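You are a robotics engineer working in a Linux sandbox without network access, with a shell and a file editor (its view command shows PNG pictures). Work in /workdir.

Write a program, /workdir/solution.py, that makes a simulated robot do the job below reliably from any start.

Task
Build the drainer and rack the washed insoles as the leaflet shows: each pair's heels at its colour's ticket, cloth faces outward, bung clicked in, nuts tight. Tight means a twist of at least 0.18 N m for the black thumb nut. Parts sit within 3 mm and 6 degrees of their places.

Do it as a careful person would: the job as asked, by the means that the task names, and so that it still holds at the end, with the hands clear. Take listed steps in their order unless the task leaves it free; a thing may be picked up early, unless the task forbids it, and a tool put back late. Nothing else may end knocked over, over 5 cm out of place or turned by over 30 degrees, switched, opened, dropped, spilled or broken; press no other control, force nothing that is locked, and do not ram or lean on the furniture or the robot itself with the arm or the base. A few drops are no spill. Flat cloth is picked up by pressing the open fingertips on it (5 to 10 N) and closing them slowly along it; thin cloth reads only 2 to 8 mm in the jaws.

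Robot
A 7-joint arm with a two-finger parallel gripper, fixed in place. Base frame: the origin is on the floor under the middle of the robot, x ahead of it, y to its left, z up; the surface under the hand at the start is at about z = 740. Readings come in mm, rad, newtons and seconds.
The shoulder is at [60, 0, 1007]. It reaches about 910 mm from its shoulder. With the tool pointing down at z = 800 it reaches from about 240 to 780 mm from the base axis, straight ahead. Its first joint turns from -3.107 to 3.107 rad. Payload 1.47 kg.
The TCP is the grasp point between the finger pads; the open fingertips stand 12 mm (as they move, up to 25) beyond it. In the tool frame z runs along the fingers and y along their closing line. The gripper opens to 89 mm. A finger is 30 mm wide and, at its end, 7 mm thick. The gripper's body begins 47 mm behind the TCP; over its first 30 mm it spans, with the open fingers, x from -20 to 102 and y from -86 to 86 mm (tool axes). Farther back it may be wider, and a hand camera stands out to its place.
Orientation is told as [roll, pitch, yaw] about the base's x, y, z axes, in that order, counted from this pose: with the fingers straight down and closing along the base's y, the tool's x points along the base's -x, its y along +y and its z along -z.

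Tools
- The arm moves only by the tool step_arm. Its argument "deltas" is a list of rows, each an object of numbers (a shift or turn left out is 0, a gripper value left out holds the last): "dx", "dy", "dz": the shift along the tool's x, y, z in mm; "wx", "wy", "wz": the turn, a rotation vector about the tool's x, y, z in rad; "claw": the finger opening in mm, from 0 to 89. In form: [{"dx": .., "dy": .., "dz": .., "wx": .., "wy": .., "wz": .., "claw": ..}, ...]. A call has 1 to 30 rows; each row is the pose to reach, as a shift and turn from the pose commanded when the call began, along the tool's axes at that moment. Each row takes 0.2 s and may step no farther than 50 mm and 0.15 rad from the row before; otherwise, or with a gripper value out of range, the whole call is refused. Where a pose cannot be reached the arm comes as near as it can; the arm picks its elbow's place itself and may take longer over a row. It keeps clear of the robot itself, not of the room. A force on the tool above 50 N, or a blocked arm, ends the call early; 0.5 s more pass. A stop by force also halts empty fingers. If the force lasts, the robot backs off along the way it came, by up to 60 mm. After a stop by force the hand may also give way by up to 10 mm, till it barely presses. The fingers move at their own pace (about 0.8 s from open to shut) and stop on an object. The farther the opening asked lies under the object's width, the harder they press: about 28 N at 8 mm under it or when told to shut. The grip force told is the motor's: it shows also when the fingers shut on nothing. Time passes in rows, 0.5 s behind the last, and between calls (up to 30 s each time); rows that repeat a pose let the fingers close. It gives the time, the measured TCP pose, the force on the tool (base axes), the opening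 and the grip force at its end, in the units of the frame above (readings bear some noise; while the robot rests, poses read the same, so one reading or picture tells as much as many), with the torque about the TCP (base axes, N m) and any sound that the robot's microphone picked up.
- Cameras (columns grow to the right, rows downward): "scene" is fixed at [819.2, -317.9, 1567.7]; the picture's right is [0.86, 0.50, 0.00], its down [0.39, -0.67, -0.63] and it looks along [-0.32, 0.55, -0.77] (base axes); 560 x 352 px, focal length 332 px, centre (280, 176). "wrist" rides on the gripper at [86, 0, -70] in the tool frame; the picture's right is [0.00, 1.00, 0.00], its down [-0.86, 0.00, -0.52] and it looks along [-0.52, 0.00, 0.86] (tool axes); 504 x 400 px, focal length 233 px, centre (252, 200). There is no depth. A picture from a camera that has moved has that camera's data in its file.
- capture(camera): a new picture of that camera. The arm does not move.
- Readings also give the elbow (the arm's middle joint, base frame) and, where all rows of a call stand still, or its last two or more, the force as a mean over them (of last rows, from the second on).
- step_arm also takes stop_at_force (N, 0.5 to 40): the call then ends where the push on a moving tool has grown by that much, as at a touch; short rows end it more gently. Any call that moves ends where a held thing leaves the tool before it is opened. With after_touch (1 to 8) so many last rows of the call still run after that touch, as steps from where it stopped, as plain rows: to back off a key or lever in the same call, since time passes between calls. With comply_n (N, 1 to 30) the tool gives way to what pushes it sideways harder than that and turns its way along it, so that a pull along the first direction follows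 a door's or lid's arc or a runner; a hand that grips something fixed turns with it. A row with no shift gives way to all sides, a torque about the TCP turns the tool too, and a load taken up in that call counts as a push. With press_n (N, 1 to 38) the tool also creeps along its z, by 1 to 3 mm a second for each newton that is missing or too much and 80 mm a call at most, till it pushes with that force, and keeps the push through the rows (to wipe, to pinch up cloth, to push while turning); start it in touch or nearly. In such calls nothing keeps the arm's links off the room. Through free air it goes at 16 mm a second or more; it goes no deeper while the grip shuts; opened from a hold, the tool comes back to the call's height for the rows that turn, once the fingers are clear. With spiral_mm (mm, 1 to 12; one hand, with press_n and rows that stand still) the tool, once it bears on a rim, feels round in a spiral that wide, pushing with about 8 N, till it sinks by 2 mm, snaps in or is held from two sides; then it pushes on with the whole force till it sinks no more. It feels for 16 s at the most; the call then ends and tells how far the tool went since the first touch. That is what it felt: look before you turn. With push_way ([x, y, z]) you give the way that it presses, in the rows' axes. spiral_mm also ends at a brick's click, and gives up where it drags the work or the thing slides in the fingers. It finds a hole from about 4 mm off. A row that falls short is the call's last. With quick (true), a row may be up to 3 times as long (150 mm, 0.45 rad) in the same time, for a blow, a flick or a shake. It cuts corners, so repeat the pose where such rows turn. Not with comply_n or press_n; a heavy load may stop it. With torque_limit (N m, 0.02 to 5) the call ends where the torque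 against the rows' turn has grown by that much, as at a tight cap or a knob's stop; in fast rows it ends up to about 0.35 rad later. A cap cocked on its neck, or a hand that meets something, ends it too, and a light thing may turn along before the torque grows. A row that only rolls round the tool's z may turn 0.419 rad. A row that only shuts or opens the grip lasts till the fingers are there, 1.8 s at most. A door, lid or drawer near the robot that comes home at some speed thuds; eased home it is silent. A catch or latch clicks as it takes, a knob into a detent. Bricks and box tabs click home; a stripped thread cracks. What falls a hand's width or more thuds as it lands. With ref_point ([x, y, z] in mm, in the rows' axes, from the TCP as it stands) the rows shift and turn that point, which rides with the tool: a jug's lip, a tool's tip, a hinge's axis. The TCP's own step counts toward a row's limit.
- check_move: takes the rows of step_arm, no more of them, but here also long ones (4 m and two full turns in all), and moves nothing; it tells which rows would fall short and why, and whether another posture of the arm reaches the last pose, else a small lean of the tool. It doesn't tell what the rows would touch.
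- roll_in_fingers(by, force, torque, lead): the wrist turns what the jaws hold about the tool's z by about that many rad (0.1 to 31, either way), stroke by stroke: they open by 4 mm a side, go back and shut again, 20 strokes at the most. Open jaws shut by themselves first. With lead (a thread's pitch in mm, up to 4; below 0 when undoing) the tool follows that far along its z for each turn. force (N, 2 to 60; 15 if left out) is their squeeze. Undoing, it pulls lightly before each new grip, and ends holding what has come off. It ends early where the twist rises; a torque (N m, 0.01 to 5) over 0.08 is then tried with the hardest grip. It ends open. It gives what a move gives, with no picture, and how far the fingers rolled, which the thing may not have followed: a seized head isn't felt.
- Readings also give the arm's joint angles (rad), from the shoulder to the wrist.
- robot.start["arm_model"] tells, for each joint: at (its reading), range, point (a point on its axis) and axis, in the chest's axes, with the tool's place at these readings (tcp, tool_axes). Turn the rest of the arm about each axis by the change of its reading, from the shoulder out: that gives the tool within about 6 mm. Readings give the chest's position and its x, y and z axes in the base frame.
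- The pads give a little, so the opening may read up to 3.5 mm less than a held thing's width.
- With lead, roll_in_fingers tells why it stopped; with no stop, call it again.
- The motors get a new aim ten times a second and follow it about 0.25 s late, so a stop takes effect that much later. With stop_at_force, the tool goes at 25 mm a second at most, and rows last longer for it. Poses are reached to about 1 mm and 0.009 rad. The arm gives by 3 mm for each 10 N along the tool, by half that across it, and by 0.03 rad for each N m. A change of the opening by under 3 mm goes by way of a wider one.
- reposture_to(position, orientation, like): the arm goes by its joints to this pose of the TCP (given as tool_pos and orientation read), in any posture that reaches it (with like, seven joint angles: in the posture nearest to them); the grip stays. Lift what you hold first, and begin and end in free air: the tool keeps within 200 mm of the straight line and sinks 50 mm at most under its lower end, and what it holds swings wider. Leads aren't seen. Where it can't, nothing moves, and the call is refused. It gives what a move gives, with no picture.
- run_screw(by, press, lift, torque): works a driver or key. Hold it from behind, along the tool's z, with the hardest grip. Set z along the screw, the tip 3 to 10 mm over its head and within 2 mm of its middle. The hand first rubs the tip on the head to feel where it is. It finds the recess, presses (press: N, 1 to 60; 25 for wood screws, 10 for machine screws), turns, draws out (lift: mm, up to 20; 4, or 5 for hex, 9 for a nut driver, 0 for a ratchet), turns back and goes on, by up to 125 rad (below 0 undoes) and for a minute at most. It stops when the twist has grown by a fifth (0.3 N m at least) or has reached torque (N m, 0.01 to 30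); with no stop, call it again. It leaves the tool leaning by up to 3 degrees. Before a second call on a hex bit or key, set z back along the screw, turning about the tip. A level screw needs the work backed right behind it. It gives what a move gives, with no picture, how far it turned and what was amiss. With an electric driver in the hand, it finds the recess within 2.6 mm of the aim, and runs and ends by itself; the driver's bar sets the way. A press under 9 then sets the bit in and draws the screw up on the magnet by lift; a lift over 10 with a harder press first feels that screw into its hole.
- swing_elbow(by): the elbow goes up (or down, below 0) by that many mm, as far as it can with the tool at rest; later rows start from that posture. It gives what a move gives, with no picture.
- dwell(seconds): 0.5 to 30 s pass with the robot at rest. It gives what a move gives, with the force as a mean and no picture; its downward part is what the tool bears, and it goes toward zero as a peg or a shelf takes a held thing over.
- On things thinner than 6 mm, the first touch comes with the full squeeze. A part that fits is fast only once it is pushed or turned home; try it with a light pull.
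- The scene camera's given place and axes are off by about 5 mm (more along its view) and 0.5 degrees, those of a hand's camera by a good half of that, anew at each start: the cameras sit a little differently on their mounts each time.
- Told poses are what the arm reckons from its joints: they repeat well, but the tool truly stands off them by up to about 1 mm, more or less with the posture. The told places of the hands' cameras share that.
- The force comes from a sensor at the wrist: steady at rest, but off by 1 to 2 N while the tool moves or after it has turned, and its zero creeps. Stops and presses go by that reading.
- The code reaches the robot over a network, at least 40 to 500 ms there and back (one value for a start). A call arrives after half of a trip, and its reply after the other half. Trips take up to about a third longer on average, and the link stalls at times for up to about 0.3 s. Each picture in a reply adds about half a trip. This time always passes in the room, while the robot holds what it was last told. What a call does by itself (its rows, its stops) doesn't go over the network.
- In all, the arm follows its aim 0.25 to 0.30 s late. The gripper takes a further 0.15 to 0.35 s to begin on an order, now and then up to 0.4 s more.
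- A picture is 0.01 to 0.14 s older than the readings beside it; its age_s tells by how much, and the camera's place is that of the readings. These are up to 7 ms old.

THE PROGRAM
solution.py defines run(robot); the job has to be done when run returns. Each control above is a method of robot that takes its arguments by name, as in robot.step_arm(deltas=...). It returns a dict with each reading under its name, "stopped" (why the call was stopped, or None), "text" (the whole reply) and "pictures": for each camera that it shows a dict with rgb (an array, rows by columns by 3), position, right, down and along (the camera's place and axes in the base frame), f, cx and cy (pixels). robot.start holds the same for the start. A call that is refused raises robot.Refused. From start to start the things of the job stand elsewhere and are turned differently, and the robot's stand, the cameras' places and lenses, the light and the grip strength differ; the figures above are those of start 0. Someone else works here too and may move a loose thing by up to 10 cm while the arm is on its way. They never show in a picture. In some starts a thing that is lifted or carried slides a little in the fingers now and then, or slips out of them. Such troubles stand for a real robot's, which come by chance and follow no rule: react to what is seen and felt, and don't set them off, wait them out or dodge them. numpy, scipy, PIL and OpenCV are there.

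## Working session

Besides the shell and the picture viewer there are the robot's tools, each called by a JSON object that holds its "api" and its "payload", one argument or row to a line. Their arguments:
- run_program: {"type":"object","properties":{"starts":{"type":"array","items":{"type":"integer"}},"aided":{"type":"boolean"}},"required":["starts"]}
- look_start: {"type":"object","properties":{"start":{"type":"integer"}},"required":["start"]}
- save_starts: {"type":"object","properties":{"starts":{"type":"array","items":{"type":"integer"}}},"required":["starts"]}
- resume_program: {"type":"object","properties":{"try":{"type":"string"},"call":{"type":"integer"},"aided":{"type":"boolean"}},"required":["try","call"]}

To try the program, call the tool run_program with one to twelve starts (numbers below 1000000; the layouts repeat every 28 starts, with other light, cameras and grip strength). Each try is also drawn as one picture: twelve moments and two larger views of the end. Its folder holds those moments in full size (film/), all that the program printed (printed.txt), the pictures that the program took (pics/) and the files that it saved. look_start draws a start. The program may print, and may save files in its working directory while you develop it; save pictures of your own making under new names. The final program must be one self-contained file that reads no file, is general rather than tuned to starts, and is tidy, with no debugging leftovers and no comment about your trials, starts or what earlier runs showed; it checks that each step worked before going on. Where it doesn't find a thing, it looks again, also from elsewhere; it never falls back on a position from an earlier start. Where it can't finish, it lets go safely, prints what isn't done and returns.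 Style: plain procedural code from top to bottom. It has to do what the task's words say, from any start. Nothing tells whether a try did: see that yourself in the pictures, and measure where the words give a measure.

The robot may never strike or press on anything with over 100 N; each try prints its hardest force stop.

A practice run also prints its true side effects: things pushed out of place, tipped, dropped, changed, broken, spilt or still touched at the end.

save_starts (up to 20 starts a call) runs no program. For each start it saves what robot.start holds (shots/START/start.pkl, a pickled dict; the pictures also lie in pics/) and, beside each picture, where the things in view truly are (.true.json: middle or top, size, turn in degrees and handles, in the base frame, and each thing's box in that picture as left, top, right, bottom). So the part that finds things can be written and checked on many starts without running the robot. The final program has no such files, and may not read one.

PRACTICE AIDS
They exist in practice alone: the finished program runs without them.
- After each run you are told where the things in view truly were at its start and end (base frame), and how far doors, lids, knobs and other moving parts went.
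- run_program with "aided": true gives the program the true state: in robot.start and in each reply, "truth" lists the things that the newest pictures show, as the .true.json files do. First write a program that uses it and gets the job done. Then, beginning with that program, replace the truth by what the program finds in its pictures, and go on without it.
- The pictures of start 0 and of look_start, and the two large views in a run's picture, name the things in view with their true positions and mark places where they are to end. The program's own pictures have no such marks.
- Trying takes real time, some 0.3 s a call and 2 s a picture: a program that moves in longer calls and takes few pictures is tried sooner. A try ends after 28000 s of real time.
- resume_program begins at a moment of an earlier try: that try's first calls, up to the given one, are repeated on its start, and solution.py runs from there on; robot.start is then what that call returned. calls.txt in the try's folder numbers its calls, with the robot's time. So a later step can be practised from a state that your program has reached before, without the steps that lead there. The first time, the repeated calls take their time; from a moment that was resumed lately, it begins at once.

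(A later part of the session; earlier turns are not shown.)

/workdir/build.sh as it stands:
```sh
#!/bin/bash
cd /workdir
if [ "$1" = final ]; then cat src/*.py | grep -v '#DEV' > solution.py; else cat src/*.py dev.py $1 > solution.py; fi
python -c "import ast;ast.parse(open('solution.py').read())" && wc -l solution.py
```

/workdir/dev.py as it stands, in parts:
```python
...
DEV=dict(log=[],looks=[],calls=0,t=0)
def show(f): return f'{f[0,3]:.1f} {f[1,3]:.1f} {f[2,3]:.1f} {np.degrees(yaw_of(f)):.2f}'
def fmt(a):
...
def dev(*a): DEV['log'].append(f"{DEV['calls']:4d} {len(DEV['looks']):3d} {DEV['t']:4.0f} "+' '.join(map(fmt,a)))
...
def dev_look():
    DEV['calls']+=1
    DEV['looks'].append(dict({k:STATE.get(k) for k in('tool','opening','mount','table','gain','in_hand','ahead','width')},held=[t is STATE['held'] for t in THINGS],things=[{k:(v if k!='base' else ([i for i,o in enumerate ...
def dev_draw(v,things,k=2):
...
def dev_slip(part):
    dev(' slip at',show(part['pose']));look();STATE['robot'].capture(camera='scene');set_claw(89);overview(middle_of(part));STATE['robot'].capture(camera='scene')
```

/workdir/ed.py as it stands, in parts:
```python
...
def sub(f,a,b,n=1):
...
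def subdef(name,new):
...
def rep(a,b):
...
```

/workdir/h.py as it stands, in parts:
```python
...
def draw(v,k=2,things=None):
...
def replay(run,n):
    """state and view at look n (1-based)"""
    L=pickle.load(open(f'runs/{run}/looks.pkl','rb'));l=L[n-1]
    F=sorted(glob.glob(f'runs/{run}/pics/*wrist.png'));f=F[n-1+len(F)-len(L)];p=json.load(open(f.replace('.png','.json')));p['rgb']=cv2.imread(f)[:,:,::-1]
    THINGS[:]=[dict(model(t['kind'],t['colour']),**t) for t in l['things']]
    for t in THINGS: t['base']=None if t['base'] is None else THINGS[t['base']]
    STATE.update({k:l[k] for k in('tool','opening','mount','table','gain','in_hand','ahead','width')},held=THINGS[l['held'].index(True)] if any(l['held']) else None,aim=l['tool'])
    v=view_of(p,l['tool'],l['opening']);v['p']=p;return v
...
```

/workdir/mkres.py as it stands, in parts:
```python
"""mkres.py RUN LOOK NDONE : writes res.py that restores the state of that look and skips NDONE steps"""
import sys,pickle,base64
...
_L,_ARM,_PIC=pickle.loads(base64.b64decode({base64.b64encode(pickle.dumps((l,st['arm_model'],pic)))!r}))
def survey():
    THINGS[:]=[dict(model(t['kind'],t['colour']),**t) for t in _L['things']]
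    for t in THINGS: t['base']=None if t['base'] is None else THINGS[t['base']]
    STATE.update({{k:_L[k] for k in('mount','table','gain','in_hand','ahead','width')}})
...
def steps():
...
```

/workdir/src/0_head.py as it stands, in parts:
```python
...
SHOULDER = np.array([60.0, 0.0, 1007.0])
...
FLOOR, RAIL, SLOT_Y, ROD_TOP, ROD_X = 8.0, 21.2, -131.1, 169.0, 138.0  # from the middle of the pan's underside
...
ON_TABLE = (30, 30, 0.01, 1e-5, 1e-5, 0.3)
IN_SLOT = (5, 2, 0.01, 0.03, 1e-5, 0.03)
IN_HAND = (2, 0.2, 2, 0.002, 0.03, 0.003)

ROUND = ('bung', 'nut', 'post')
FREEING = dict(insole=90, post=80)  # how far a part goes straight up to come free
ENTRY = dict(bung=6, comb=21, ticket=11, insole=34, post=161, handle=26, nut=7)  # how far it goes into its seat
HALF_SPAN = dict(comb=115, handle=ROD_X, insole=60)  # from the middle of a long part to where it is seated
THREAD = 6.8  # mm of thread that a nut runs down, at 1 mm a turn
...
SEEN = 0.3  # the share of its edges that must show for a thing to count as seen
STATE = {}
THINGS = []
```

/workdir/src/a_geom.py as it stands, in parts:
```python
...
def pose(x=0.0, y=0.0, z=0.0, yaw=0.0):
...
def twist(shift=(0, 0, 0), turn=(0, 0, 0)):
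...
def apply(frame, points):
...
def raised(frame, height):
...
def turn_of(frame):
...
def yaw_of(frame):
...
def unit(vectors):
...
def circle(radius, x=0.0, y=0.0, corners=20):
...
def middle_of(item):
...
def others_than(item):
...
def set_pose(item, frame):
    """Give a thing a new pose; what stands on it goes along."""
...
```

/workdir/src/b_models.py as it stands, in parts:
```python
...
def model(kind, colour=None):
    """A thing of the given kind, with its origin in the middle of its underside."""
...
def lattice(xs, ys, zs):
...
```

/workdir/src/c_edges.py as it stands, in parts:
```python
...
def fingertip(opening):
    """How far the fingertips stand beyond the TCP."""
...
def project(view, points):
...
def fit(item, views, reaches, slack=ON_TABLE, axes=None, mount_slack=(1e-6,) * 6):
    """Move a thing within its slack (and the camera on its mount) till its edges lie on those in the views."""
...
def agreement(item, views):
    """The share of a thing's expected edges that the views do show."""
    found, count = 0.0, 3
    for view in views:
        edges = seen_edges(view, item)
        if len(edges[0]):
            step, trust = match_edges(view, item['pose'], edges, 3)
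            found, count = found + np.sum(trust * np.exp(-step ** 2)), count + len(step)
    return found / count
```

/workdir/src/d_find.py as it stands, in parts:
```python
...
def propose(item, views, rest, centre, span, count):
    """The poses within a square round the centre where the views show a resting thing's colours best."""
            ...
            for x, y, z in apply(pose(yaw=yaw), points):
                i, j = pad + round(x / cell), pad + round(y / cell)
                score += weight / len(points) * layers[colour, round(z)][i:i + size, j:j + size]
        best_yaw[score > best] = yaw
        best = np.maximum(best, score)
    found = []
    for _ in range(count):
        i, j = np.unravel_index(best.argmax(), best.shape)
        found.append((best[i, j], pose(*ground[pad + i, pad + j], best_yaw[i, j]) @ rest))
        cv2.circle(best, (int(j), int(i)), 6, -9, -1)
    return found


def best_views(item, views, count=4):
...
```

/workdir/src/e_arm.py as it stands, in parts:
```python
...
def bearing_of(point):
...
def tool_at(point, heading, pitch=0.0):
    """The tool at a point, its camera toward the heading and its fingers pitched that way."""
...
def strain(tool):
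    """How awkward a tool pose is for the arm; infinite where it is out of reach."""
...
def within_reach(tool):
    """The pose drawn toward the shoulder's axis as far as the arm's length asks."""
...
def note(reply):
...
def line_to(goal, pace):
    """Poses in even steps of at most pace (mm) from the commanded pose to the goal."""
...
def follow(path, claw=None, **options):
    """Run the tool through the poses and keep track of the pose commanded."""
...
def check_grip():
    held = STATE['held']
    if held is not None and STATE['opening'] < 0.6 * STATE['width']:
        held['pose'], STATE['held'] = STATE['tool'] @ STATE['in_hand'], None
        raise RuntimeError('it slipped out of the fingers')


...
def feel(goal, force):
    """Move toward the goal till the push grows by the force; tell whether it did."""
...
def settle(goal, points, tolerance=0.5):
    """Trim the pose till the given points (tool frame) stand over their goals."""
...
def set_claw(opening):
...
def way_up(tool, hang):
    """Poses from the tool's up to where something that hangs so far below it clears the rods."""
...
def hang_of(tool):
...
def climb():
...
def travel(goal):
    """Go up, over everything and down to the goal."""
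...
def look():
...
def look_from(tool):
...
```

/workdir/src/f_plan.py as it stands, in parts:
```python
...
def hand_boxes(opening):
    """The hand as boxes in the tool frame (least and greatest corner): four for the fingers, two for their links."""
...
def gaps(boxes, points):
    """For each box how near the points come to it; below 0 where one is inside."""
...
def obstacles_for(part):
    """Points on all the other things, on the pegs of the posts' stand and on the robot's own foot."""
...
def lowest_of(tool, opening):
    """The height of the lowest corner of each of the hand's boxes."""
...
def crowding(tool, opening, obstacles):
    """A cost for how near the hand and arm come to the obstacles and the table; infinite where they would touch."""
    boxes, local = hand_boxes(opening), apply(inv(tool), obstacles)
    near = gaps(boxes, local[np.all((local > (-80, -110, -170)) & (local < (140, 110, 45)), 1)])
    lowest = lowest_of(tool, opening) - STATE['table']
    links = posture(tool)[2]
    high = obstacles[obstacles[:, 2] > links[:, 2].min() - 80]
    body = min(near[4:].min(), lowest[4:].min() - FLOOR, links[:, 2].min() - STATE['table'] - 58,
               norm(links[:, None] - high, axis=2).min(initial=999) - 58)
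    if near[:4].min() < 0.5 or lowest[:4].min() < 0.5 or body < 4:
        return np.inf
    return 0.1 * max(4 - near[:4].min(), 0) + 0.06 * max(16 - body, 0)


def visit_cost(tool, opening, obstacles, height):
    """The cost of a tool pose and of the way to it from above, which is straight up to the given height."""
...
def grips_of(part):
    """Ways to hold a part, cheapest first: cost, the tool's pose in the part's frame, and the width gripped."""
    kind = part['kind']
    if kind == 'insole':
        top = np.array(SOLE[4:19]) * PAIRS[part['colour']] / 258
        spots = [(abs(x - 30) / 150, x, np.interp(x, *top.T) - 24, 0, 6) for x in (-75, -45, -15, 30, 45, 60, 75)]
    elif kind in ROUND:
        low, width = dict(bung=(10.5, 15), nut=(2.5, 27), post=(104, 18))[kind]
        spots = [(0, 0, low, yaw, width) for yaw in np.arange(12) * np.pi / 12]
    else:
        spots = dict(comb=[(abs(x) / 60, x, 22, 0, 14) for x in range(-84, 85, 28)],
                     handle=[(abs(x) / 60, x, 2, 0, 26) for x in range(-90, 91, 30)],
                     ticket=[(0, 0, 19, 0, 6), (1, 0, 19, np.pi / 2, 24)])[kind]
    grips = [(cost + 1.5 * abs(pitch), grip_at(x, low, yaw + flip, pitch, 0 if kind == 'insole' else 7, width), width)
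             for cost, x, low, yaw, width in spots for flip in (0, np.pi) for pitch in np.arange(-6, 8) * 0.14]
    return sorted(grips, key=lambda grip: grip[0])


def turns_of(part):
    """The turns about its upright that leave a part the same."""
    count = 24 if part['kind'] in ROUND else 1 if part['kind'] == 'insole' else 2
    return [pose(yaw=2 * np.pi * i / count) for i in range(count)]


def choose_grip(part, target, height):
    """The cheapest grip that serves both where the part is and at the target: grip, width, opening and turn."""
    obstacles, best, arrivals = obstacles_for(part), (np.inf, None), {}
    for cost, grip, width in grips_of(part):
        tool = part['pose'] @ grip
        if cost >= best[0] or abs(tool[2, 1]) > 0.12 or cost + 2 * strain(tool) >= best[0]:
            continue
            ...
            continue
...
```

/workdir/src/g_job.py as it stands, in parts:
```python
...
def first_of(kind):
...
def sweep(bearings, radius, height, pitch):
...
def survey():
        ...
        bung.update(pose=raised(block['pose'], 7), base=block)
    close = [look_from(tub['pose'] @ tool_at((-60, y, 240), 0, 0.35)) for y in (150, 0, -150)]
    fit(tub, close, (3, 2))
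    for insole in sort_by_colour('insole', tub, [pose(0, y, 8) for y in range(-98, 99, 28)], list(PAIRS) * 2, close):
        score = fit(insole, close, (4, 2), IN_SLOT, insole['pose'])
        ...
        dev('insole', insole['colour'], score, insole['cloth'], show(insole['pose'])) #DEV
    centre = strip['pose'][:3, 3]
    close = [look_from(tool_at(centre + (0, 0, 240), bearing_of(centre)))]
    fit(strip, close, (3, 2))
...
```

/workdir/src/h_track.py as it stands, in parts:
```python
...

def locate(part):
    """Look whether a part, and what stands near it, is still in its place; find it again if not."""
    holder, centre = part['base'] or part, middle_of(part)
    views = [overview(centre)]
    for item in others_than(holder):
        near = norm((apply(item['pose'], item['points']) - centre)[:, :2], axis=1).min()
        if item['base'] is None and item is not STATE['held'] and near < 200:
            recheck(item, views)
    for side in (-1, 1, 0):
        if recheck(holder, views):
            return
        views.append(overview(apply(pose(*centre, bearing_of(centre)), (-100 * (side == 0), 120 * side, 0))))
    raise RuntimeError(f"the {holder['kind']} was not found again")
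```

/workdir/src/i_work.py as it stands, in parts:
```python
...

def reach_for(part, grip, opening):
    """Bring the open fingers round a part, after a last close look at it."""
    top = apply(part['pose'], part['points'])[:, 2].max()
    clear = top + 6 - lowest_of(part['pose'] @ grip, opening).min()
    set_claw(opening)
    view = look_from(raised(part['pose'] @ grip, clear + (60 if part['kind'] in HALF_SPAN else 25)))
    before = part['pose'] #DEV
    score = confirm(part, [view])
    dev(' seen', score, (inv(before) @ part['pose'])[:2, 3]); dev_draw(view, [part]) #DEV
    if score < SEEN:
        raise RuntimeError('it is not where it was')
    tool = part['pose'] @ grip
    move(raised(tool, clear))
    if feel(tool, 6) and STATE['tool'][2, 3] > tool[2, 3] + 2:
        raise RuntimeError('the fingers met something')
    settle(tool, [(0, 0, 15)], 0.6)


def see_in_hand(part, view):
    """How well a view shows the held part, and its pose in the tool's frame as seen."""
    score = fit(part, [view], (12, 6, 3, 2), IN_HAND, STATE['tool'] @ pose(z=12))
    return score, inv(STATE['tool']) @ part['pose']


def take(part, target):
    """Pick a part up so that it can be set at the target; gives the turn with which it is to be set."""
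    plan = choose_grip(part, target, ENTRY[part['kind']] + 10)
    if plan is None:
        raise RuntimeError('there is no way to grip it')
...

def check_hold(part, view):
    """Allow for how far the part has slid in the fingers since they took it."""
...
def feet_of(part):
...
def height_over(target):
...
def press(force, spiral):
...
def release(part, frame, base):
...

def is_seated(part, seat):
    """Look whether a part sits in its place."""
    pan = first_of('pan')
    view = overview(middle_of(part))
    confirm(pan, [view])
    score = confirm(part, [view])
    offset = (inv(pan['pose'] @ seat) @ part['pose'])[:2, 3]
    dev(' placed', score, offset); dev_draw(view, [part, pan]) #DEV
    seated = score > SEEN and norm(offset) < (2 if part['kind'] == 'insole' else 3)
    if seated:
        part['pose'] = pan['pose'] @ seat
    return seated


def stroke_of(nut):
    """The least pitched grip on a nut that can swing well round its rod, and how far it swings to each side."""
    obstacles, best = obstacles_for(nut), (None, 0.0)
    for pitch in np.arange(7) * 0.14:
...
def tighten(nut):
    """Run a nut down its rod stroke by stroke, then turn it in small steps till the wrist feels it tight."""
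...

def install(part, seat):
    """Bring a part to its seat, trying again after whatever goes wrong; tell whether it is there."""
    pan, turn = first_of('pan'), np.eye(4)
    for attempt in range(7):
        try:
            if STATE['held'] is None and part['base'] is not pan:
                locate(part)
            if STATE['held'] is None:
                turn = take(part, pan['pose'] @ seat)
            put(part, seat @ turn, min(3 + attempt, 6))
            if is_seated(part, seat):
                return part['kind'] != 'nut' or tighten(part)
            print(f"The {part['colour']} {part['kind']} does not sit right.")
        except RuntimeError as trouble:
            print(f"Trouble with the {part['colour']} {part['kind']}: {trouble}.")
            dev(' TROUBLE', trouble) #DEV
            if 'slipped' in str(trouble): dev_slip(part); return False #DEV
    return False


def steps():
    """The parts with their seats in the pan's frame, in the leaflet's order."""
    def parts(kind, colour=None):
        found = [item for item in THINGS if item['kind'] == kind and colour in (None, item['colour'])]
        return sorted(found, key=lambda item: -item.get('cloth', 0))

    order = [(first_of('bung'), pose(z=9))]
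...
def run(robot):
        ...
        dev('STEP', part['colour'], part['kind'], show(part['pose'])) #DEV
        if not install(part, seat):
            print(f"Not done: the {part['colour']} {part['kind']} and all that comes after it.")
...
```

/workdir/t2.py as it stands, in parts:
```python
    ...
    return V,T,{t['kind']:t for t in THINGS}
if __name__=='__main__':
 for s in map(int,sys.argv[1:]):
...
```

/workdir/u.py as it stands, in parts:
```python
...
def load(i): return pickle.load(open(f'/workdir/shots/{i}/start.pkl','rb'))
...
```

View /workdir/v/a.png

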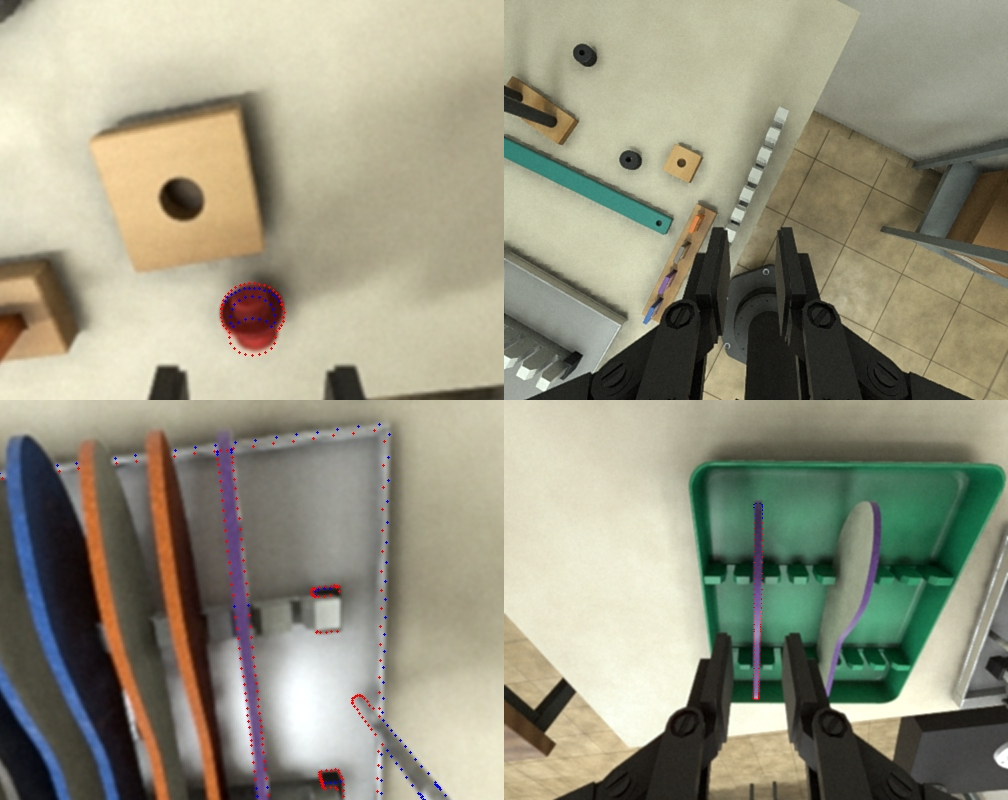

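```bash
cd /workdir && export OMP_NUM_THREADS=1 && python - <<'E'
exec(open('h.py').read())
ims=[]
replay('015_start3',21);c=middle_of(first_of('bung'))
for n in (1,2,20,21,22,24):
    v=replay('015_start3',n);q=project(v,c)
    ims.append(cv2.resize(cv2.getRectSubPix(np.ascontiguousarray(v['p']['rgb']),(50,50),tuple(map(float,q))),(200,200),interpolation=cv2.INTER_CUBIC))
cv2.imwrite('v/a.png',np.hstack(ims)[:,:,::-1])
E
python - <<'E'
import json,glob
for s in range(28):
    for f in glob.glob(f'/workdir/shots/{s}/pics/*.true.json'):
        d=json.load(open(f));d=d if isinstance(d,list) else d.get('things',d)
        for t in d:
            if 'bung' in t['name'] or 'nut' in t['name']: print(s,{k:v for k,v in t.items() if k!='box'})
E
```

```text
(no output)
```

View /workdir/v/a.png

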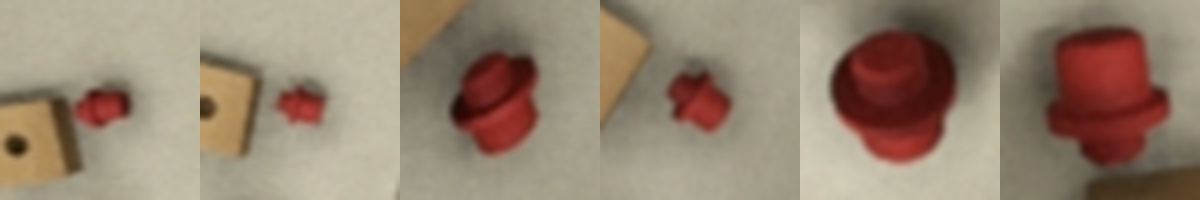

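```bash
cd /workdir && export OMP_NUM_THREADS=1 && cat > t8.py <<'E'
exec(open('h.py').read())
import re
def sag(part,view,starts):
    nominal=STATE['tool']@IH;out=[]
    for d in starts:
        part['pose']=raised(nominal,-d)
        s=fit(part,[view],(4,2),(0.01,0.3,3,0.002,1e-5,0.003),pose(*STATE['tool'][:3,3],yaw_of(STATE['tool'])))
        out.append((s,nominal[2,3]-part['pose'][2,3]))
    return max(out,key=lambda e:e[0]-0.004*abs(e[1]))
for s in sys.argv[1:]:
    run=f'015_start{s}';L=pickle.load(open(f'runs/{run}/looks.pkl','rb'));o=s
    for n in range(2,len(L)):
        if any(L[n-1]['held']) and not any(L[n-2]['held']) and any(L[n]['held']):
            v=replay(run,n);IH=STATE['in_hand'];a=sag(STATE['held'],v,[0])
            v=replay(run,n+1);b=sag(STATE['held'],v,[0,3,6,9]);k=STATE['held']['kind']
            o+=f" {k[0]}{b[1]-a[1]:.1f}"+(f"({a[0]:.2f},{b[0]:.2f})" if min(a[0],b[0])<.33 and k!='insole' else '')
    print(o,flush=True)
E
(python t8.py 0 1 4 5 7 > /tmp/a & python t8.py 8 9 10 11 13 > /tmp/b; wait; cat /tmp/a /tmp/b)
```

```text
0 b-0.8(0.30,0.48) c0.1 c0.0 t0.2 t-0.2 t-0.2
1 b-0.4 c-0.0 c0.0 t0.9(0.28,0.49) t0.0(0.28,0.51) t6.3(0.21,0.46) t2.6 i6.3 i4.5 i3.2 i2.9 i8.0 i6.1 i4.1 i0.7 i0.5 p0.0 p0.0 h7.1 n-0.4 n-0.6
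4 b-0.8(0.25,0.41) c0.0 c-0.0 t0.6(0.32,0.53) t0.0(0.28,0.47) t0.6(0.32,0.42) t3.6(0.28,0.42) i4.5 i0.5 i1.3 i6.5 i1.7 i4.9 i0.3 i4.3 i3.2 i3.6 i4.4 i2.3 i1.4 i4.0 p-0.1 p0.2 h0.4
5 b-1.6(0.20,0.38) c0.0 c4.8 t-0.0 t1.0(0.23,0.54) t3.8(0.22,0.43) t4.5 i4.8
7 b-0.1 c0.1 c0.1 t0.1 t-0.8 t-0.1 t-1.1 i7.7 i5.5 i4.1 i7.0 i5.8 i3.8 i4.1 i4.6 i5.4 i3.6 i6.5 i3.0 i5.6 i3.3
8 b-0.3 c-0.0 c0.0 t0.1 t-0.1(0.29,0.36) t8.7 t-0.1 i4.1 i6.3 i-0.7 i0.2 i0.1 i3.5 i4.5 i-2.5 p0.4 p-1.2 h1.8 n-0.2 n-0.4
9 b-0.6 c-0.0 c-0.0 t0.6 t0.1(0.31,0.38) t8.5 t1.7(0.18,0.44) i5.3 i2.8
10 b-0.8(0.29,0.44) c0.1 c0.1 t0.5(0.26,0.41) t1.2(0.21,0.43) t1.5(0.33,0.45) t9.2(0.25,0.39) i8.4 i8.5 i6.0 i8.9 i4.6 i8.5 i7.5 i2.5 i5.1 i-0.3 p-0.6 p-0.5 h2.2 n-0.7 n-0.7
11 b0.6 c2.5 c-0.0
13 b-0.1 c0.0 c-0.0 t0.1 t-0.5(0.25,0.50) t0.3 t0.8(0.27,0.53) i6.5 i3.2 i7.5 i3.0 i7.9 i6.1 i3.5 i1.6 i0.5 i-0.2 p0.1 p0.0
```

```bash
cd /workdir && python - <<'E'
from ed import *
rep("IN_HAND = (2, 0.2, 2, 0.002, 0.03, 0.003)","ACROSS_SLOT = (0.01, 2, 0.01, 0.03, 1e-5, 0.03)\nIN_HAND = (0.01, 0.3, 3, 0.002, 1e-5, 0.003)")
rep("HALF_SPAN = dict(","""PLAY = dict(ticket=8.5, insole=13, post=12, handle=9)  # how much too high a part that slid in the fingers may end
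TIPS = dict(bung=(0.876, 1.834), post=(np.pi / 2,), ticket=(np.pi / 2,), nut=(np.pi / 2,))  # how a fallen part leans
HALF_SPAN = dict(""")
rep("""            found, count = found + np.sum(trust * np.exp(-step ** 2)), count + len(step)""",
"""            weight = np.clip(norm(edges[2], axis=1) / 105, 0.3, 1)
            found, count = found + np.sum(weight * trust * np.exp(-step ** 2)), count + weight.sum()""")
rep("found, count = 0.0, 3","found, count = 0.0, 2")
subdef('search','''
def rests_of(item):
    """The ways in which a thing may stand or lie, with its middle over the origin."""
    rests = [np.eye(4)]
    for angle in TIPS.get(item['kind'], ()):
        points = apply(twist(turn=(angle, 0, 0)), item['points'])
        rests.append(twist((0, -points[:, 1].mean(), -points[:, 2].min()), (angle, 0, 0)))
    return rests


def ground_at(point):
    """How high the floor of the pan or the tub lies over the table there."""
    inner = [abs(apply(inv(item['pose']), point)[:2]) < item['points'].max(0)[:2]
             for item in THINGS if item['kind'] in ('pan', 'tub')]
    return FLOOR * any(map(all, inner))


def search(item, views, centre, span):
    """Set a thing to the pose at which the views show it best, and tell how well they do."""
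    tried, kind = [], item['kind']
    for rest in rests_of(item):
        turns = 2 if kind == 'pan' else 8 if kind == 'bung' and rest[2, 2] < 0.9 else 1
        shifts = (0, -28, 28) if kind == 'comb' else (0,)
        proposals = propose(item, views, rest, centre, span, 4)
        for (score, frame), turn, shift in itertools.product(proposals, range(turns), shifts):
            if score >= proposals[0][0] - (0.2 if shift == 0 else 0):
                frame = raised(frame, ground_at(frame[:3, 3]) * (kind in ENTRY))
                set_pose(item, frame @ pose(shift, yaw=2 * np.pi * turn / turns) @ rest)
                edges = fit(item, best_views(item, views), (3, 2))
                tried.append((score * edges, item['pose'], score, edges))
    tried.sort(key=lambda entry: -entry[0])
    STATE['tried'] = tried #DEV
    there = [entry for entry in tried if norm(entry[1][:2, 3] - tried[0][1][:2, 3]) < 35 and entry[0] >= tried[0][0] - 0.2]
    set_pose(item, max(there, key=lambda entry: entry[3] + 0.2 * entry[2])[1])
    return tried[0][0]
''')
rep("best_yaw[i, j]) @ rest))","best_yaw[i, j])))")
subdef('find','''
def seek(item, views):
    """Search the whole table for a thing, looking again from elsewhere where the views don't show it."""
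    ahead = STATE['ahead']
    centre = SHOULDER + 400 * np.array([np.cos(ahead), np.sin(ahead), 0])
    for radius in (430, 580, None):
        score = search(item, views, centre, 760)
        dev('found', item['kind'], score, show(item['pose']), item['pose'][2, 2]) #DEV
        if score > 0.13:
            return
        if radius:
            views += sweep(ahead + np.linspace(-1.3, 1.1, 7), radius, 290, 0.5)
    raise RuntimeError(f"no {item['kind']} was found")


def find(kind, views):
    item = model(kind)
    seek(item, views)
    THINGS.append(item)
    return item
''')
rep('''    close = [look_from(tub['pose'] @ tool_at((-60, y, 240), 0, 0.35)) for y in (150, 0, -150)]
    fit(tub, close, (3, 2))
''','''    close = look_into(tub)
''')
rep('''def survey():''','''def look_into(tub):
    views = [look_from(tub['pose'] @ tool_at((-60, y, 240), 0, 0.35)) for y in (150, 0, -150)]
    fit(tub, views, (3, 2))
    return views


def survey():''')
rep("[item for item in THINGS if item['kind'] == kind and","[item for item in THINGS if item['kind'] == kind and")
subdef('overview','''
def overview(point, heights=(245,)):
    """A view from above of what lies round a point, from the first of the heights at which the hand has room."""
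    outward, obstacles = (point - SHOULDER) * (1, 1, 0), obstacles_for(STATE['held'])
    pitch = np.clip((norm(outward) - 310) / 300, 0, 0.55)
    if STATE['held'] is None and STATE['opening'] < 80:
        climb()
        set_claw(89)
    for height in heights:
        place = SHOULDER[:2] + max(norm(outward) - 70 * pitch, 240) * unit(outward[:2])
        tool = within_reach(tool_at((*place, STATE['table'] + height), bearing_of(point), pitch))
        if visit_cost(tool, 89, obstacles, 0) < strain(tool) * 2 + 0.1:
            break
    return look_from(tool if STATE['held'] is None else way_up(tool, hang_of(tool))[-1])
''')
subdef('confirm','''
def confirm(item, views, slack=None):
    """Refine the pose of a thing if the views show it there, and tell how well they do."""
    before = item['pose']
    score = fit(item, views, (6, 3, 2), *((slack, before) if slack else ()))
    if score < SEEN:
        set_pose(item, before)
    return score
''')
subdef('recheck','''
def shift_since(item, before):
    return norm(apply(item['pose'], item['points']) - apply(before, item['points']), axis=1).max()


def recheck(item, views):
    """Tell whether the views show a free-standing thing, and follow it if it has been moved."""
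    before = item['pose']
    score, near = confirm(item, views), item['pose']
    if score < 0.45 or item['kind'] in ('comb', 'handle', 'strip'):
        if search(item, views, middle_of(item), 130) > 0.15 and agreement(item, views) > max(score + 0.02, SEEN):
            dev(' MOVED', item['kind'], score, STATE['tried'][0][2:], show(before), show(item['pose'])) #DEV
            score, near = agreement(item, views), item['pose']
    if item['kind'] not in ('leaflet', 'insole') and near[2, 2] > 0.9 and before[:3, 0] @ near[:3, 0] < 0:
        near = near @ pose(yaw=np.pi)
    set_pose(item, near)
    if shift_since(item, before) < 4:
        set_pose(item, before)
    if score < 0.45: dev(' weak', item['kind'], score) #DEV
    return score > SEEN
''')
subdef('locate','''
def locate(part):
    """Look whether a part, and what stands near it, is still in its place; find it again if not."""
    holder, views = part['base'] or part, []
    before = holder['pose']
    for spots in ([(0, 0, 0)], [(0, -130, 0), (0, 130, 0)]):
        centre = middle_of(part)
        views += [overview(apply(pose(*centre, bearing_of(centre)), spot)) for spot in spots]
        if recheck(holder, views):
            break
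    else:
        seek(holder, sweep(STATE['ahead'] + np.linspace(-1.1, 0.9, 6), 500, 290, 0.5))
        views = [overview(middle_of(part))]
        if not recheck(holder, views):
            raise RuntimeError(f"the {holder['kind']} was not found again")
    centre = middle_of(part)
    for item in others_than(holder):
        near = norm((apply(item['pose'], item['points']) - centre)[:, :2], axis=1).min()
        if item['base'] is None and item is not STATE['held'] and near < 200:
            recheck(item, views)
    if holder['kind'] in TIPS and (holder['kind'] != 'nut' or holder['pose'][2, 2] < 0.9):
        sides = apply(pose(*centre, bearing_of(centre)), [(0, -90, 0), (0, 90, 0), (-70, 0, 0)])
        search(holder, [overview(side, (60, 100, 150, 245)) for side in sides], centre, 15)
        dev(' close', holder['pose'][2, 2], [(t[1][2, 2], *t[2:]) for t in STATE['tried'][:3]]) #DEV
    if holder['kind'] == 'tub' and shift_since(holder, before) > 1:
        views = look_into(holder)
        for insole in [item for item in THINGS if item['base'] is holder]:
            confirm(insole, views, IN_SLOT)
''')
# planner: leaned grips and free spots
rep("for x in range(-84, 85, 28)]","for x in range(-112, 113, 28)]")
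rep("for x in range(-90, 91, 30)]","for x in range(-120, 121, 30)]")
subdef('choose_grip','''
def leaned(grip, lean, width):
    """The grip leaned sideways about its fingertips, which reaches farther."""
    tips = pose(z=fingertip(width))
    return raised(grip @ tips @ twist(turn=(lean, 0, 0)) @ inv(tips), (width / 2 + 6) * abs(lean))


def choose_grip(part, target, height, leans=(0,)):
    """The cheapest way to hold a part that serves both where it is and at the target, or None."""
    obstacles, best, arrivals = obstacles_for(part), (np.inf, None), {}
    for lean, (cost, grip, width) in itertools.product(leans, grips_of(part)):
        cost, tool = cost + 10 * abs(lean), part['pose'] @ leaned(grip, lean, width)
        if cost >= best[0] or abs((part['pose'] @ grip)[2, 1]) > 0.14 or cost + 2 * strain(tool) >= best[0]:
            continue
        if gaps(hand_boxes(width)[6:], apply(inv(grip), part['points'])).min() < 5:
            continue
        taking, opening = min((visit_cost(tool, width + play, obstacles, FREEING.get(part['kind'], 20)) - play / 200,
                               width + play) for play in (10, 20))
        for turn in turns_of(part) if cost + taking < best[0] else ():
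            key = tuple(np.round(turn @ grip, 3).ravel())
            if key not in arrivals:
                arrivals[key] = visit_cost(target @ turn @ grip, width + 10, obstacles, height)
            if cost + taking + arrivals[key] < best[0]:
                best = (cost + taking + arrivals[key], dict(grip=grip, lean=lean, width=width, opening=opening, turn=turn))
    dev(' plan', best[0], best[1] and (best[1]['grip'][:3, 3], np.arcsin(best[1]['grip'][2, 0]), best[1]['lean'])) #DEV
    return best[1]


def free_spots(part):
    """Upright poses for a part on the bare table between the other things, the roomiest first."""
    obstacles, spots = obstacles_for(part) * (1, 1, 0), []
    bounds = np.array([[part['points'].min(0), part['points'].max(0)]]) + [[[0, 0, -500], [0, 0, 500]]]
    corners = lattice(*bounds[0].T[:2], [0])
    for radius, bearing, yaw in lattice(range(400, 641, 40), STATE['ahead'] + np.arange(-1.2, 1.2, 0.05), np.arange(6)):
        frame = pose(*SHOULDER[:2], STATE['table'], bearing) @ pose(radius, yaw=yaw * np.pi / 6)
        inland = min(cv2.pointPolygonTest(STATE['spread'], (x, y), True) for x, y, _ in apply(frame, corners))
        if inland > 5 and not ground_at(frame[:3, 3]):
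            room = gaps(bounds, apply(inv(frame), obstacles))[0]
            if room > 18:
                spots.append((min(room, 60) - norm(frame[:2, 3] - part['pose'][:2, 3]) / 30, frame))
    return [frame for _, frame in sorted(spots, key=lambda spot: -spot[0])]
''')
rep("""    centre = strip['pose'][:3, 3]
""","""    points = np.vstack([apply(item['pose'], item['points']) for item in THINGS])
    STATE['spread'] = cv2.convexHull(np.float32(points[points[:, 2] < STATE['table'] + 5, :2]))
    centre = strip['pose'][:3, 3]
""")
subdef('move','''
def move(goal, pace=45.0):
    """Move in a straight line through free air."""
    for _ in range(2):
        if follow(line_to(goal, pace))['stopped']:
            raise RuntimeError('a move was stopped')
        if norm(STATE['tool'][:3, 3] - goal[:3, 3]) < 3.5:
            return
        STATE['aim'] = STATE['tool']
    raise RuntimeError('a move fell short')
''')
subdef('reach_for','''
def reach_for(part, grip, opening):
    """Bring the open fingers round a part, after a last close look at it."""
    kind, tool = part['kind'], part['pose'] @ grip
    clear = apply(part['pose'], part['points'])[:, 2].max() + 6 - lowest_of(tool, opening).min()
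    stands = [raised(tool, clear + (60 if kind in HALF_SPAN else 25))]
    if kind in ('comb', 'handle'):
        # Its place along its length is sure only where both ends show.
        stands = [within_reach(raised(tool @ pose(ahead), clear + up)) for up in (60, 110, 170) for ahead in (0, 25, 50)]
        ends = apply(part['pose'], feet_of(part) * 1.13 + (0, 0, part['points'][:, 2].max()))
        obstacles = obstacles_for(None)
        stands = [stand for stand in stands if visit_cost(stand, opening, obstacles, 0) < np.inf
                  and all(-0.82 < y / z < 0.68 for _, y, z in apply(inv(stand @ STATE['mount']), ends))] + stands[6:7]
    climb()
    set_claw(opening)
    view = look_from(stands[0])
    before = part['pose']
    score = confirm(part, [view], dict(insole=ACROSS_SLOT, handle=(30, 30, 1, 1e-5, 1e-5, 0.3)).get(kind))
    dev(' seen', score, (inv(before) @ part['pose'])[:3, 3], len(stands)); dev_draw(view, [part]) #DEV
    if score < SEEN:
        raise RuntimeError('it is not where it was')
    part['pose'] = raised(part['pose'], before[2, 3] - part['pose'][2, 3])
    tool = part['pose'] @ grip
    move(raised(tool, clear))
    if feel(tool, 6) and STATE['tool'][2, 3] > tool[2, 3] + 2:
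        raise RuntimeError('the fingers met something')
    settle(tool, [(0, 0, 15)], 0.6)
''')
subdef('see_in_hand','''
def sag_of(part, view, guesses):
    """How much lower than thought a view shows the held part."""
    thought, tried = STATE['tool'] @ STATE['in_hand'], []
    for guess in guesses:
        part['pose'] = raised(thought, -guess)
        score = fit(part, [view], (4, 2), IN_HAND, pose(*STATE['tool'][:3, 3], yaw_of(STATE['tool'])))
        sag = thought[2, 3] - part['pose'][2, 3]
        tried.append((score - 0.004 * abs(sag), sag))
    return max(tried)[1]
''')
subdef('take','''
def take(part, plan):
    """Pick a part up by the planned grip."""
    grip, width = leaned(plan['grip'], plan['lean'], plan['width']), plan['width']
    reach_for(part, grip, plan['opening'])
    set_claw(0)
    dev(' gripped', STATE['opening']) #DEV
    if not 0.7 * width < STATE['opening'] < width + 2.5 + 20 * abs(plan['lean']):
        set_claw(plan['opening'])
        raise RuntimeError('the fingers did not get hold of it')
    lag = inv(part['pose'] @ grip) @ STATE['tool']
    part.update(home=(part['pose'], part['base']), base=None)
    STATE.update(held=part, width=width, first_sag=None,
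                 in_hand=inv(plan['grip'] @ twist(lag[:3, 3] * (1, 0, 1), turn_of(lag) * (0, 1, 0))))
    if part['kind'] in ROUND + ('comb',) and part['pose'][2, 2] > 0.9:
        STATE['first_sag'] = sag_of(part, look(), [0])
    move(raised(STATE['aim'], FREEING.get(part['kind'], 20)), 12)
''')
subdef('check_hold','''
def allow_for_slide(part, view):
    """Allow for how far a thick part has slid down in the fingers since they took it."""
    if STATE['first_sag'] is not None:
        slide = sag_of(part, view, (0, 3, 6, 9, -4)) - STATE['first_sag']
        dev(' slide', slide) #DEV
        if abs(slide) > 1.8:
            dev(' SLID') #DEV
            STATE['in_hand'] = inv(STATE['tool']) @ raised(STATE['tool'] @ STATE['in_hand'], -slide)
''')
subdef('put','''
def set_down(part, frame, base=None):
    tool = frame @ inv(STATE['in_hand'])
    travel(raised(tool, 45 if base else 20))
    feel(raised(tool, -4), 4)
    release(part, frame, base)


def put_aside():
    """Let go of what is held where it is safe: an insole where it came from, all else on the bare table."""
    part = STATE['held']
    obstacles = obstacles_for(part)
    for spot, turn in itertools.product(free_spots(part) if part['kind'] != 'insole' else [], turns_of(part)):
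        if visit_cost(spot @ turn @ inv(STATE['in_hand']), STATE['width'] + 10, obstacles, 20) < 2:
            set_down(part, spot @ turn)
            return
    set_down(part, *part['home'])


def fetch(part):
    """Bring a part that no grip can take straight to its seat to a free spot nearer by."""
    leans = [side * lean for lean in np.arange(6 if part['kind'] == 'comb' else 4) * 0.07 for side in (-1, 1)][1:]
    for spot in free_spots(part)[:15:3]:
        plan = choose_grip(part, spot, 20, leans)
        if plan:
            dev(' FETCH', show(spot)) #DEV
            take(part, plan)
            set_down(part, spot @ plan['turn'])
            return
    raise RuntimeError('there is no way to grip it')


def ease_on(target):
    """Lower the handle over the rods one end first, a millimetre at a time, shifting the end that meets its rod."""
    rings = [(0.0, 0.0), *circle(1.1, corners=6), *circle(2.1, corners=12), *circle(3.2, corners=16)]
    misses, height, unloaded = [0, 0], ENTRY['handle'] + 9, None
    while height > ENTRY['handle'] - 14:
        if max(misses) >= len(rings):
            return
        x, y = np.add(rings[misses[0]], (0.4 * np.sin(misses[1]), 0))
        swing = (0, 0.9, -0.9, 0.4, -0.4, 1.8, -1.8, 2.7, -2.7)[misses[1] % 9] / (2 * ROD_X)
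        tool = target @ pose(x - ROD_X, y, height, swing) @ twist(turn=(0, -0.035, 0)) @ pose(ROD_X) @ inv(STATE['in_hand'])
        if unloaded is None:
            move(tool)
            note(STATE['robot'].dwell(seconds=1))
            unloaded = STATE['force'], STATE['torque']
        follow([tool])
        force, torque = STATE['force'] - unloaded[0], STATE['torque'] - unloaded[1]
        moment = (torque + np.cross(STATE['tool'][:3, 3] - apply(target, (0, 0, 26)), force) / 1000) @ target[:3, 1]
        end = int(moment < 0)
        load = 0.4 * force[2] + 0.6 * abs(moment) / (ROD_X / 1000)
        dev('  settle ease', height, force[2], moment, load) #DEV
        if load > 0.8 and height + 10 * end > ENTRY['handle'] - 4.5:
            dev(' miss', end, height, load) #DEV
            misses[end], height = misses[end] + 1, height + 2.5
            follow([raised(tool, 2.5)])
        else:
            height -= 1
    feel(target @ pose(x - ROD_X, y, 11, swing) @ pose(ROD_X) @ inv(STATE['in_hand']), 5)
    feel(raised(STATE['aim'], -15), 5)


def put(part, seat, spiral):
    """Feel the held part into its seat in the pan and let it go there."""
    pan, kind, entry = first_of('pan'), part['kind'], ENTRY[part['kind']]
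    view = look_from(raised(pan['pose'] @ seat @ inv(STATE['in_hand']), entry + 30))
    allow_for_slide(part, view)
    score = confirm(pan, [view])
    dev(' pan', score, show(pan['pose'])); dev_draw(view, [part, pan]) #DEV
    if score < SEEN:
        locate(pan)
        raise RuntimeError('the pan is not where it was')
    target, play = pan['pose'] @ seat, PLAY.get(kind, 3.5)
    above = raised(target @ inv(STATE['in_hand']), entry + 6)
    move(raised(above, 8))
    if kind == 'handle':
        ease_on(target)
    elif not feel(above, 4):
        settle(above, apply(STATE['in_hand'], feet_of(part)), 0.7 if kind in HALF_SPAN else 0.5)
        feel(raised(STATE['aim'], -entry - 12), 4)
    dev(' felt', height_over(target)) #DEV
    clicked = kind == 'bung' and 'snap' in press(30, spiral)['text']
    if height_over(target) > play and kind not in ('bung', 'handle'):
        press(5, spiral)
        feel(raised(STATE['aim'], -max(height_over(target), 0) - 6), 4)
        dev(' spiral', height_over(target)) #DEV
    if not clicked and (kind == 'bung' or height_over(target) > play):
        move(raised(STATE['tool'], entry + 12 - min(height_over(target), entry)), 8)
        raise RuntimeError('it did not go home')
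    release(part, target, pan)
''')
subdef('is_seated','''
def is_seated(part, seat):
    """Look whether a part sits in its place; an insole is looked at from both sides."""
    pan, insole = first_of('pan'), part['kind'] == 'insole'
    views = [overview(middle_of(part) + side * pan['pose'][:3, 0]) for side in ((130, -130) if insole else (0,))]
    confirm(pan, views)
    score = confirm(part, views, IN_SLOT if insole else None)
    offset = (inv(pan['pose'] @ seat) @ part['pose'])[:2, 3]
    dev(' placed', score, offset); dev_draw(views[-1], [part, pan]) #DEV
    if score < SEEN:
        part['base'] = None
        return False
    if norm(offset) > 3 or insole and abs(offset[0]) > 1.7:
        return False
    part['pose'] = part['pose'] if insole else pan['pose'] @ seat
    return True
''')
subdef('install','''
def install(part, seat):
    """Bring a part to its seat, trying again after whatever goes wrong; tell whether it is there."""
    pan, plan, misses = first_of('pan'), None, 0
    for _ in range(8):
        try:
            if STATE['held'] is not None and (plan is None or misses >= 2):
                put_aside()
            if STATE['held'] is None:
                if part['base'] is not pan:
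                    locate(part)
                plan, misses = choose_grip(part, pan['pose'] @ seat, ENTRY[part['kind']] + 14), 0
                if plan is None:
                    fetch(part)
                    continue
                take(part, plan)
            misses += 1
            put(part, seat @ plan['turn'], 1 + 2 * misses)
            if is_seated(part, seat):
                return True
            print(f"The {part['colour']} {part['kind']} does not sit right yet.")
        except RuntimeError as trouble:
            print(f"Trouble with the {part['colour']} {part['kind']}: {trouble}.")
            dev(' TROUBLE', trouble) #DEV
    return False
''')
rep("if not install(part, seat):","if not install(part, seat) or part['kind'] == 'nut' and not tighten(part):")
rep("held['pose'], STATE['held'] = STATE['tool'] @ STATE['in_hand'], None","held['pose'], STATE['held'] = held['home'][0], None")
sub('dev.py',"if k not in('solids','edges','points')","if k not in('solids','edges','points','home')")
sub('dev.py',"'ahead','width')","'ahead','width','spread')")
sub('mkres.py',"'ahead','width')","'ahead','width','spread')")
E
./build.sh; export OMP_NUM_THREADS=1; cat > t9.py <<'E'
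exec(open('h.py').read())
def spread():
    points = np.vstack([apply(item['pose'], item['points']) for item in THINGS])
    return cv2.convexHull(np.float32(points[points[:, 2] < STATE['table'] + 5, :2]))
def views(run,ns):
    V=[replay(run,n) for n in ns];return V
if __name__=='__main__':
  for run,ns in(('015_start3',(20,22,21)),('015_start0',(22,21)),('015_start8',(22,21))):
    V=views(run,ns);b=first_of('bung');t=time.time();print(run,search(b,V,middle_of(b),15),b['pose'][:3,2],fmt([(t[1][2,2],*t[2:]) for t in STATE['tried'][:4]]),round(time.time()-t))
  V=views('015_start0',(55,));k=[t for t in THINGS if t['kind']=='ticket' and t['colour']=='purple'][0]
  print(search(k,V,np.array([500,200,0]),700),show(k['pose']),fmt([(t[1][2,2],*t[2:]) for t in STATE['tried'][:4]]))
  for run,kind in(('015_start6','comb'),('015_start13','handle'),('015_start3','handle')):
    replay(run,21);sp=spread();n=len(pickle.load(open(f'runs/{run}/looks.pkl','rb')));replay(run,n);STATE['spread']=sp
    for p,seat in steps():
        if p['kind']==kind and p['base'] is None:break
        p['pose']=first_of('pan')['pose']@seat
    t=time.time();S=free_spots(p);print(run,len(S),show(S[0]),round(time.time()-t,1))
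    choose_grip(p,first_of('pan')['pose']@seat,40);print(DEV['log'][-1])
    choose_grip(p,S[0],20,[s*l for l in np.arange(6 if kind=='comb' else 4)*.07 for s in(-1,1)][1:]);print(DEV['log'][-1],round(time.time()-t,1))
E
python t9.py
```

```text
1418 solution.py
015_start3 0.3095203768664213 [0. 0. 1.] ((1.00 0.68 0.46) (0.64 0.59 0.42) (0.64 0.59 0.41) (0.64 0.59 0.37)) 1
015_start0 0.5572079683915447 [0. 0. 1.] ((1.00 0.75 0.74) (0.64 0.64 0.51) (0.64 0.64 0.48) (0.64 0.64 0.46)) 1
015_start8 0.5655502462871878 [-0.  0.  1.] ((1.00 0.76 0.75) (0.64 0.68 0.53) (0.64 0.68 0.48) (0.64 0.68 0.48)) 1
0.26658422596931336 623.6 183.0 739.9 85.2 ((1.00 0.48 0.56) (0.00 0.18 0.34) (0.00 0.11 0.35) (-0.00 0.18 0.14))
015_start6 568 566.9 -390.7 740.1 -37.6 0.5
   0   0    0  plan inf None
   0   0    0  plan 2.61 ([-114.34 0. 50.65] 0.28 0.00) 2.7
015_start13 337 605.6 -334.5 739.9 28.5 0.3
   0   0    0  plan inf None
   0   0    0  plan 3.15 ([ 3.86 0. 31.07] -0.42 -0.21) 2.8
015_start3 257 651.1 245.5 740.1 22.6 0.3
   0   0    0  plan 2.07 ([10.84 -0. 30.89] 0.70 0)
   0   0    0  plan 1.92 ([ 2.24 -0. 30.31] 0.28 0.14) 4.8
```

```bash
cd /workdir && export OMP_NUM_THREADS=1; python - <<'E'
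__name__='x';exec(open('t9.py').read())
V=views('015_start3',(20,22,21));b=first_of('bung');c=b['pose'][:3,3].copy()
for rest in rests_of(b)[1:]:
  for sl in (ON_TABLE,(30,30,3,.3,.3,.3)):
    R=[]
    for a in np.arange(8)*np.pi/4:
        b['pose']=pose(*c,a)@rest;s=fit(b,V,(8,6,4,3,2),sl);R.append((s,b['pose']))
    s,p=max(R,key=lambda e:e[0]);print(fmt([r[0] for r in R]),p[:3,2],p[:3,3],rest[2,3])
    if sl is ON_TABLE and rest[2,2]>0: keep=p
b['pose']=keep
ims=[cv2.getRectSubPix(draw(v,5,[b]),(250,250),tuple(map(float,project(v,middle_of(b))*5))) for v in V]
cv2.imwrite('v/a.png',np.hstack(ims)[:,:,::-1])
E
```

```text
(0.37 0.35 0.43 0.32 0.41 0.39 0.40 0.41) [0.74 0.21 0.64] [611.69 -92.21 744.63] 4.505257883133568
(0.45 0.44 0.48 0.46 0.47 0.42 0.44 0.41) [0.63 0.22 0.74] [611.64 -93.28 740.02] 4.505257883133568
(0.40 0.30 0.35 0.24 0.33 0.31 0.38 0.63) [-0.68 -0.68 -0.26] [626.17 -83.2  752.95] 12.832793291357646
(0.42 0.46 0.37 0.28 0.36 0.31 0.44 0.65) [-0.67 -0.67 -0.31] [625.84 -83.58 752.54] 12.832793291357646
```

View /workdir/v/a.png

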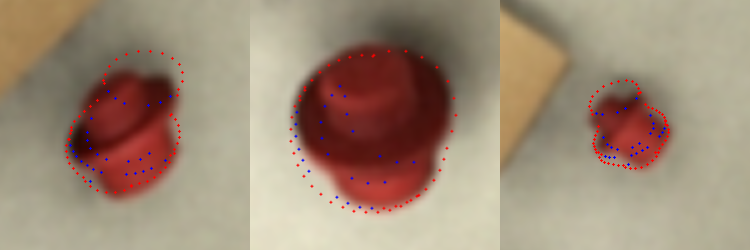

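```bash
cd /workdir && python - <<'E'
from ed import *
rep("TIPS = dict(bung=(0.876, 1.834), post=(np.pi / 2,), ticket=(np.pi / 2,), nut=(np.pi / 2,))  # how a fallen part leans","TIPS = dict(bung=(0.876, 1.834), post=(np.pi / 2,), ticket=(np.pi / 2,))  # the tilts at which a fallen part rests")
rep("if holder['kind'] in TIPS and (holder['kind'] != 'nut' or holder['pose'][2, 2] < 0.9):","if holder['kind'] in TIPS:")
rep("8 if kind == 'bung' and rest[2, 2] < 0.9 else 1","16 if kind == 'bung' and rest[2, 2] < 0.9 and span < 50 else 1")
rep("edges = fit(item, best_views(item, views), (3, 2))","edges = fit(item, best_views(item, views), (6, 4, 3, 2) if span < 50 else (3, 2))")
rep("def choose_grip(part, target, height, leans=(0,)):","def choose_grip(part, grips, target, height, leans=(0,)):")
rep("itertools.product(leans, grips_of(part))","itertools.product(leans, grips)")
rep("choose_grip(part, pan['pose'] @ seat,","choose_grip(part, grips_of(part), pan['pose'] @ seat,")
rep("return 0.1 * max(4 - near[:4].min(), 0) +","return 0.1 * max(4 - near[:4].min(), 0) + 0.3 * max(2 - lowest[:4].min(), 0) +")
rep('''def turns_of(part):''','''def corner_grips(part):
    """Ways to hold a fallen part by a corner of the pads, which leaves room to turn it up."""
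    z, corner, depth, width = dict(bung=(7.5, 7, 3, 22), post=(115, 10, 4.5, 18), ticket=(30, 13.5, 1.2, 24))[part['kind']]
    return [(1, tool_at((0, 0, z), heading, pitch) @ pose(side * corner, 0, depth - fingertip(width)), width)
            for heading in (-np.pi / 2, np.pi / 2) for side in (-1, 1) for pitch in np.arange(-32, 33) * 0.07]


def turns_of(part):''')
subdef('fetch','''
def fetch(part):
    """Bring a part that no grip can take straight to its seat to a free spot nearer by, as upright as can be."""
    leans = [side * lean for lean in np.arange(6 if part['kind'] == 'comb' else 4) * 0.07 for side in (-1, 1)][1:]
    grips = grips_of(part) + (corner_grips(part) if part['pose'][2, 2] < 0.9 else [])
    spots = free_spots(part)[:20:4]
    for rest, spot, yaw in itertools.product(rests_of(part), spots, (0, np.pi)):
        plan = choose_grip(part, grips, spot @ pose(yaw=yaw) @ rest, 20, leans)
        if plan:
            dev(' FETCH', show(spot), rest[2, 2]) #DEV
            take(part, plan)
            set_down(part, spot @ pose(yaw=yaw) @ rest @ plan['turn'])
            part['pose'] = spot @ pose(yaw=yaw) @ rest
            return
    raise RuntimeError('there is no way to grip it')
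''')
rep("""            if key not in arrivals:
                arrivals[key] = visit_cost(target @ turn @ grip, width + 10, obstacles, height)""","""            if key not in arrivals:
                there = target @ turn @ grip
                arrivals[key] = visit_cost(there, width + 10, obstacles, height) if abs(there[2, 1]) < 0.1 else np.inf""")
rep("if not 0.7 * width < STATE['opening'] < width + 2.5 + 20 * abs(plan['lean']):","if not 0.7 * width < STATE['opening'] < width + 2.5 + 20 * abs(plan['lean']):")
E
./build.sh; export OMP_NUM_THREADS=1; python - <<'E'
__name__='x';exec(open('t9.py').read())
V=views('015_start3',(20,22,21));b=first_of('bung');STATE['spread']=spread();t=time.time()
print(search(b,V,middle_of(b),15),b['pose'][:3,2],fmt([(t[1][2,2],*t[2:]) for t in STATE['tried'][:4]]),round(time.time()-t))
take=lambda *a:0;set_down=lambda *a:0
fetch(b);print(DEV['log'][-2:],time.time()-t)
choose_grip(b,grips_of(b),first_of('pan')['pose']@pose(z=9),20);print(DEV['log'][-1])
for k in('post','ticket'):
    p=first_of(k);p['pose']=pose(*b['pose'][:2,3],740.1,1)@rests_of(p)[1];THINGS.remove(b) if any(x is b for x in THINGS) and 0 else 0;b['pose']=pose(z=500)@b['pose']
    try: fetch(p)
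    except Exception as e: print(e)
    print(k,DEV['log'][-2:],time.time()-t);p['pose']=pose(z=500)@p['pose']
E
```

```text
1429 solution.py
Still running in the background as job /tmp/bash_jobs.1000/ae7a90a34467 (pid 3861).
```

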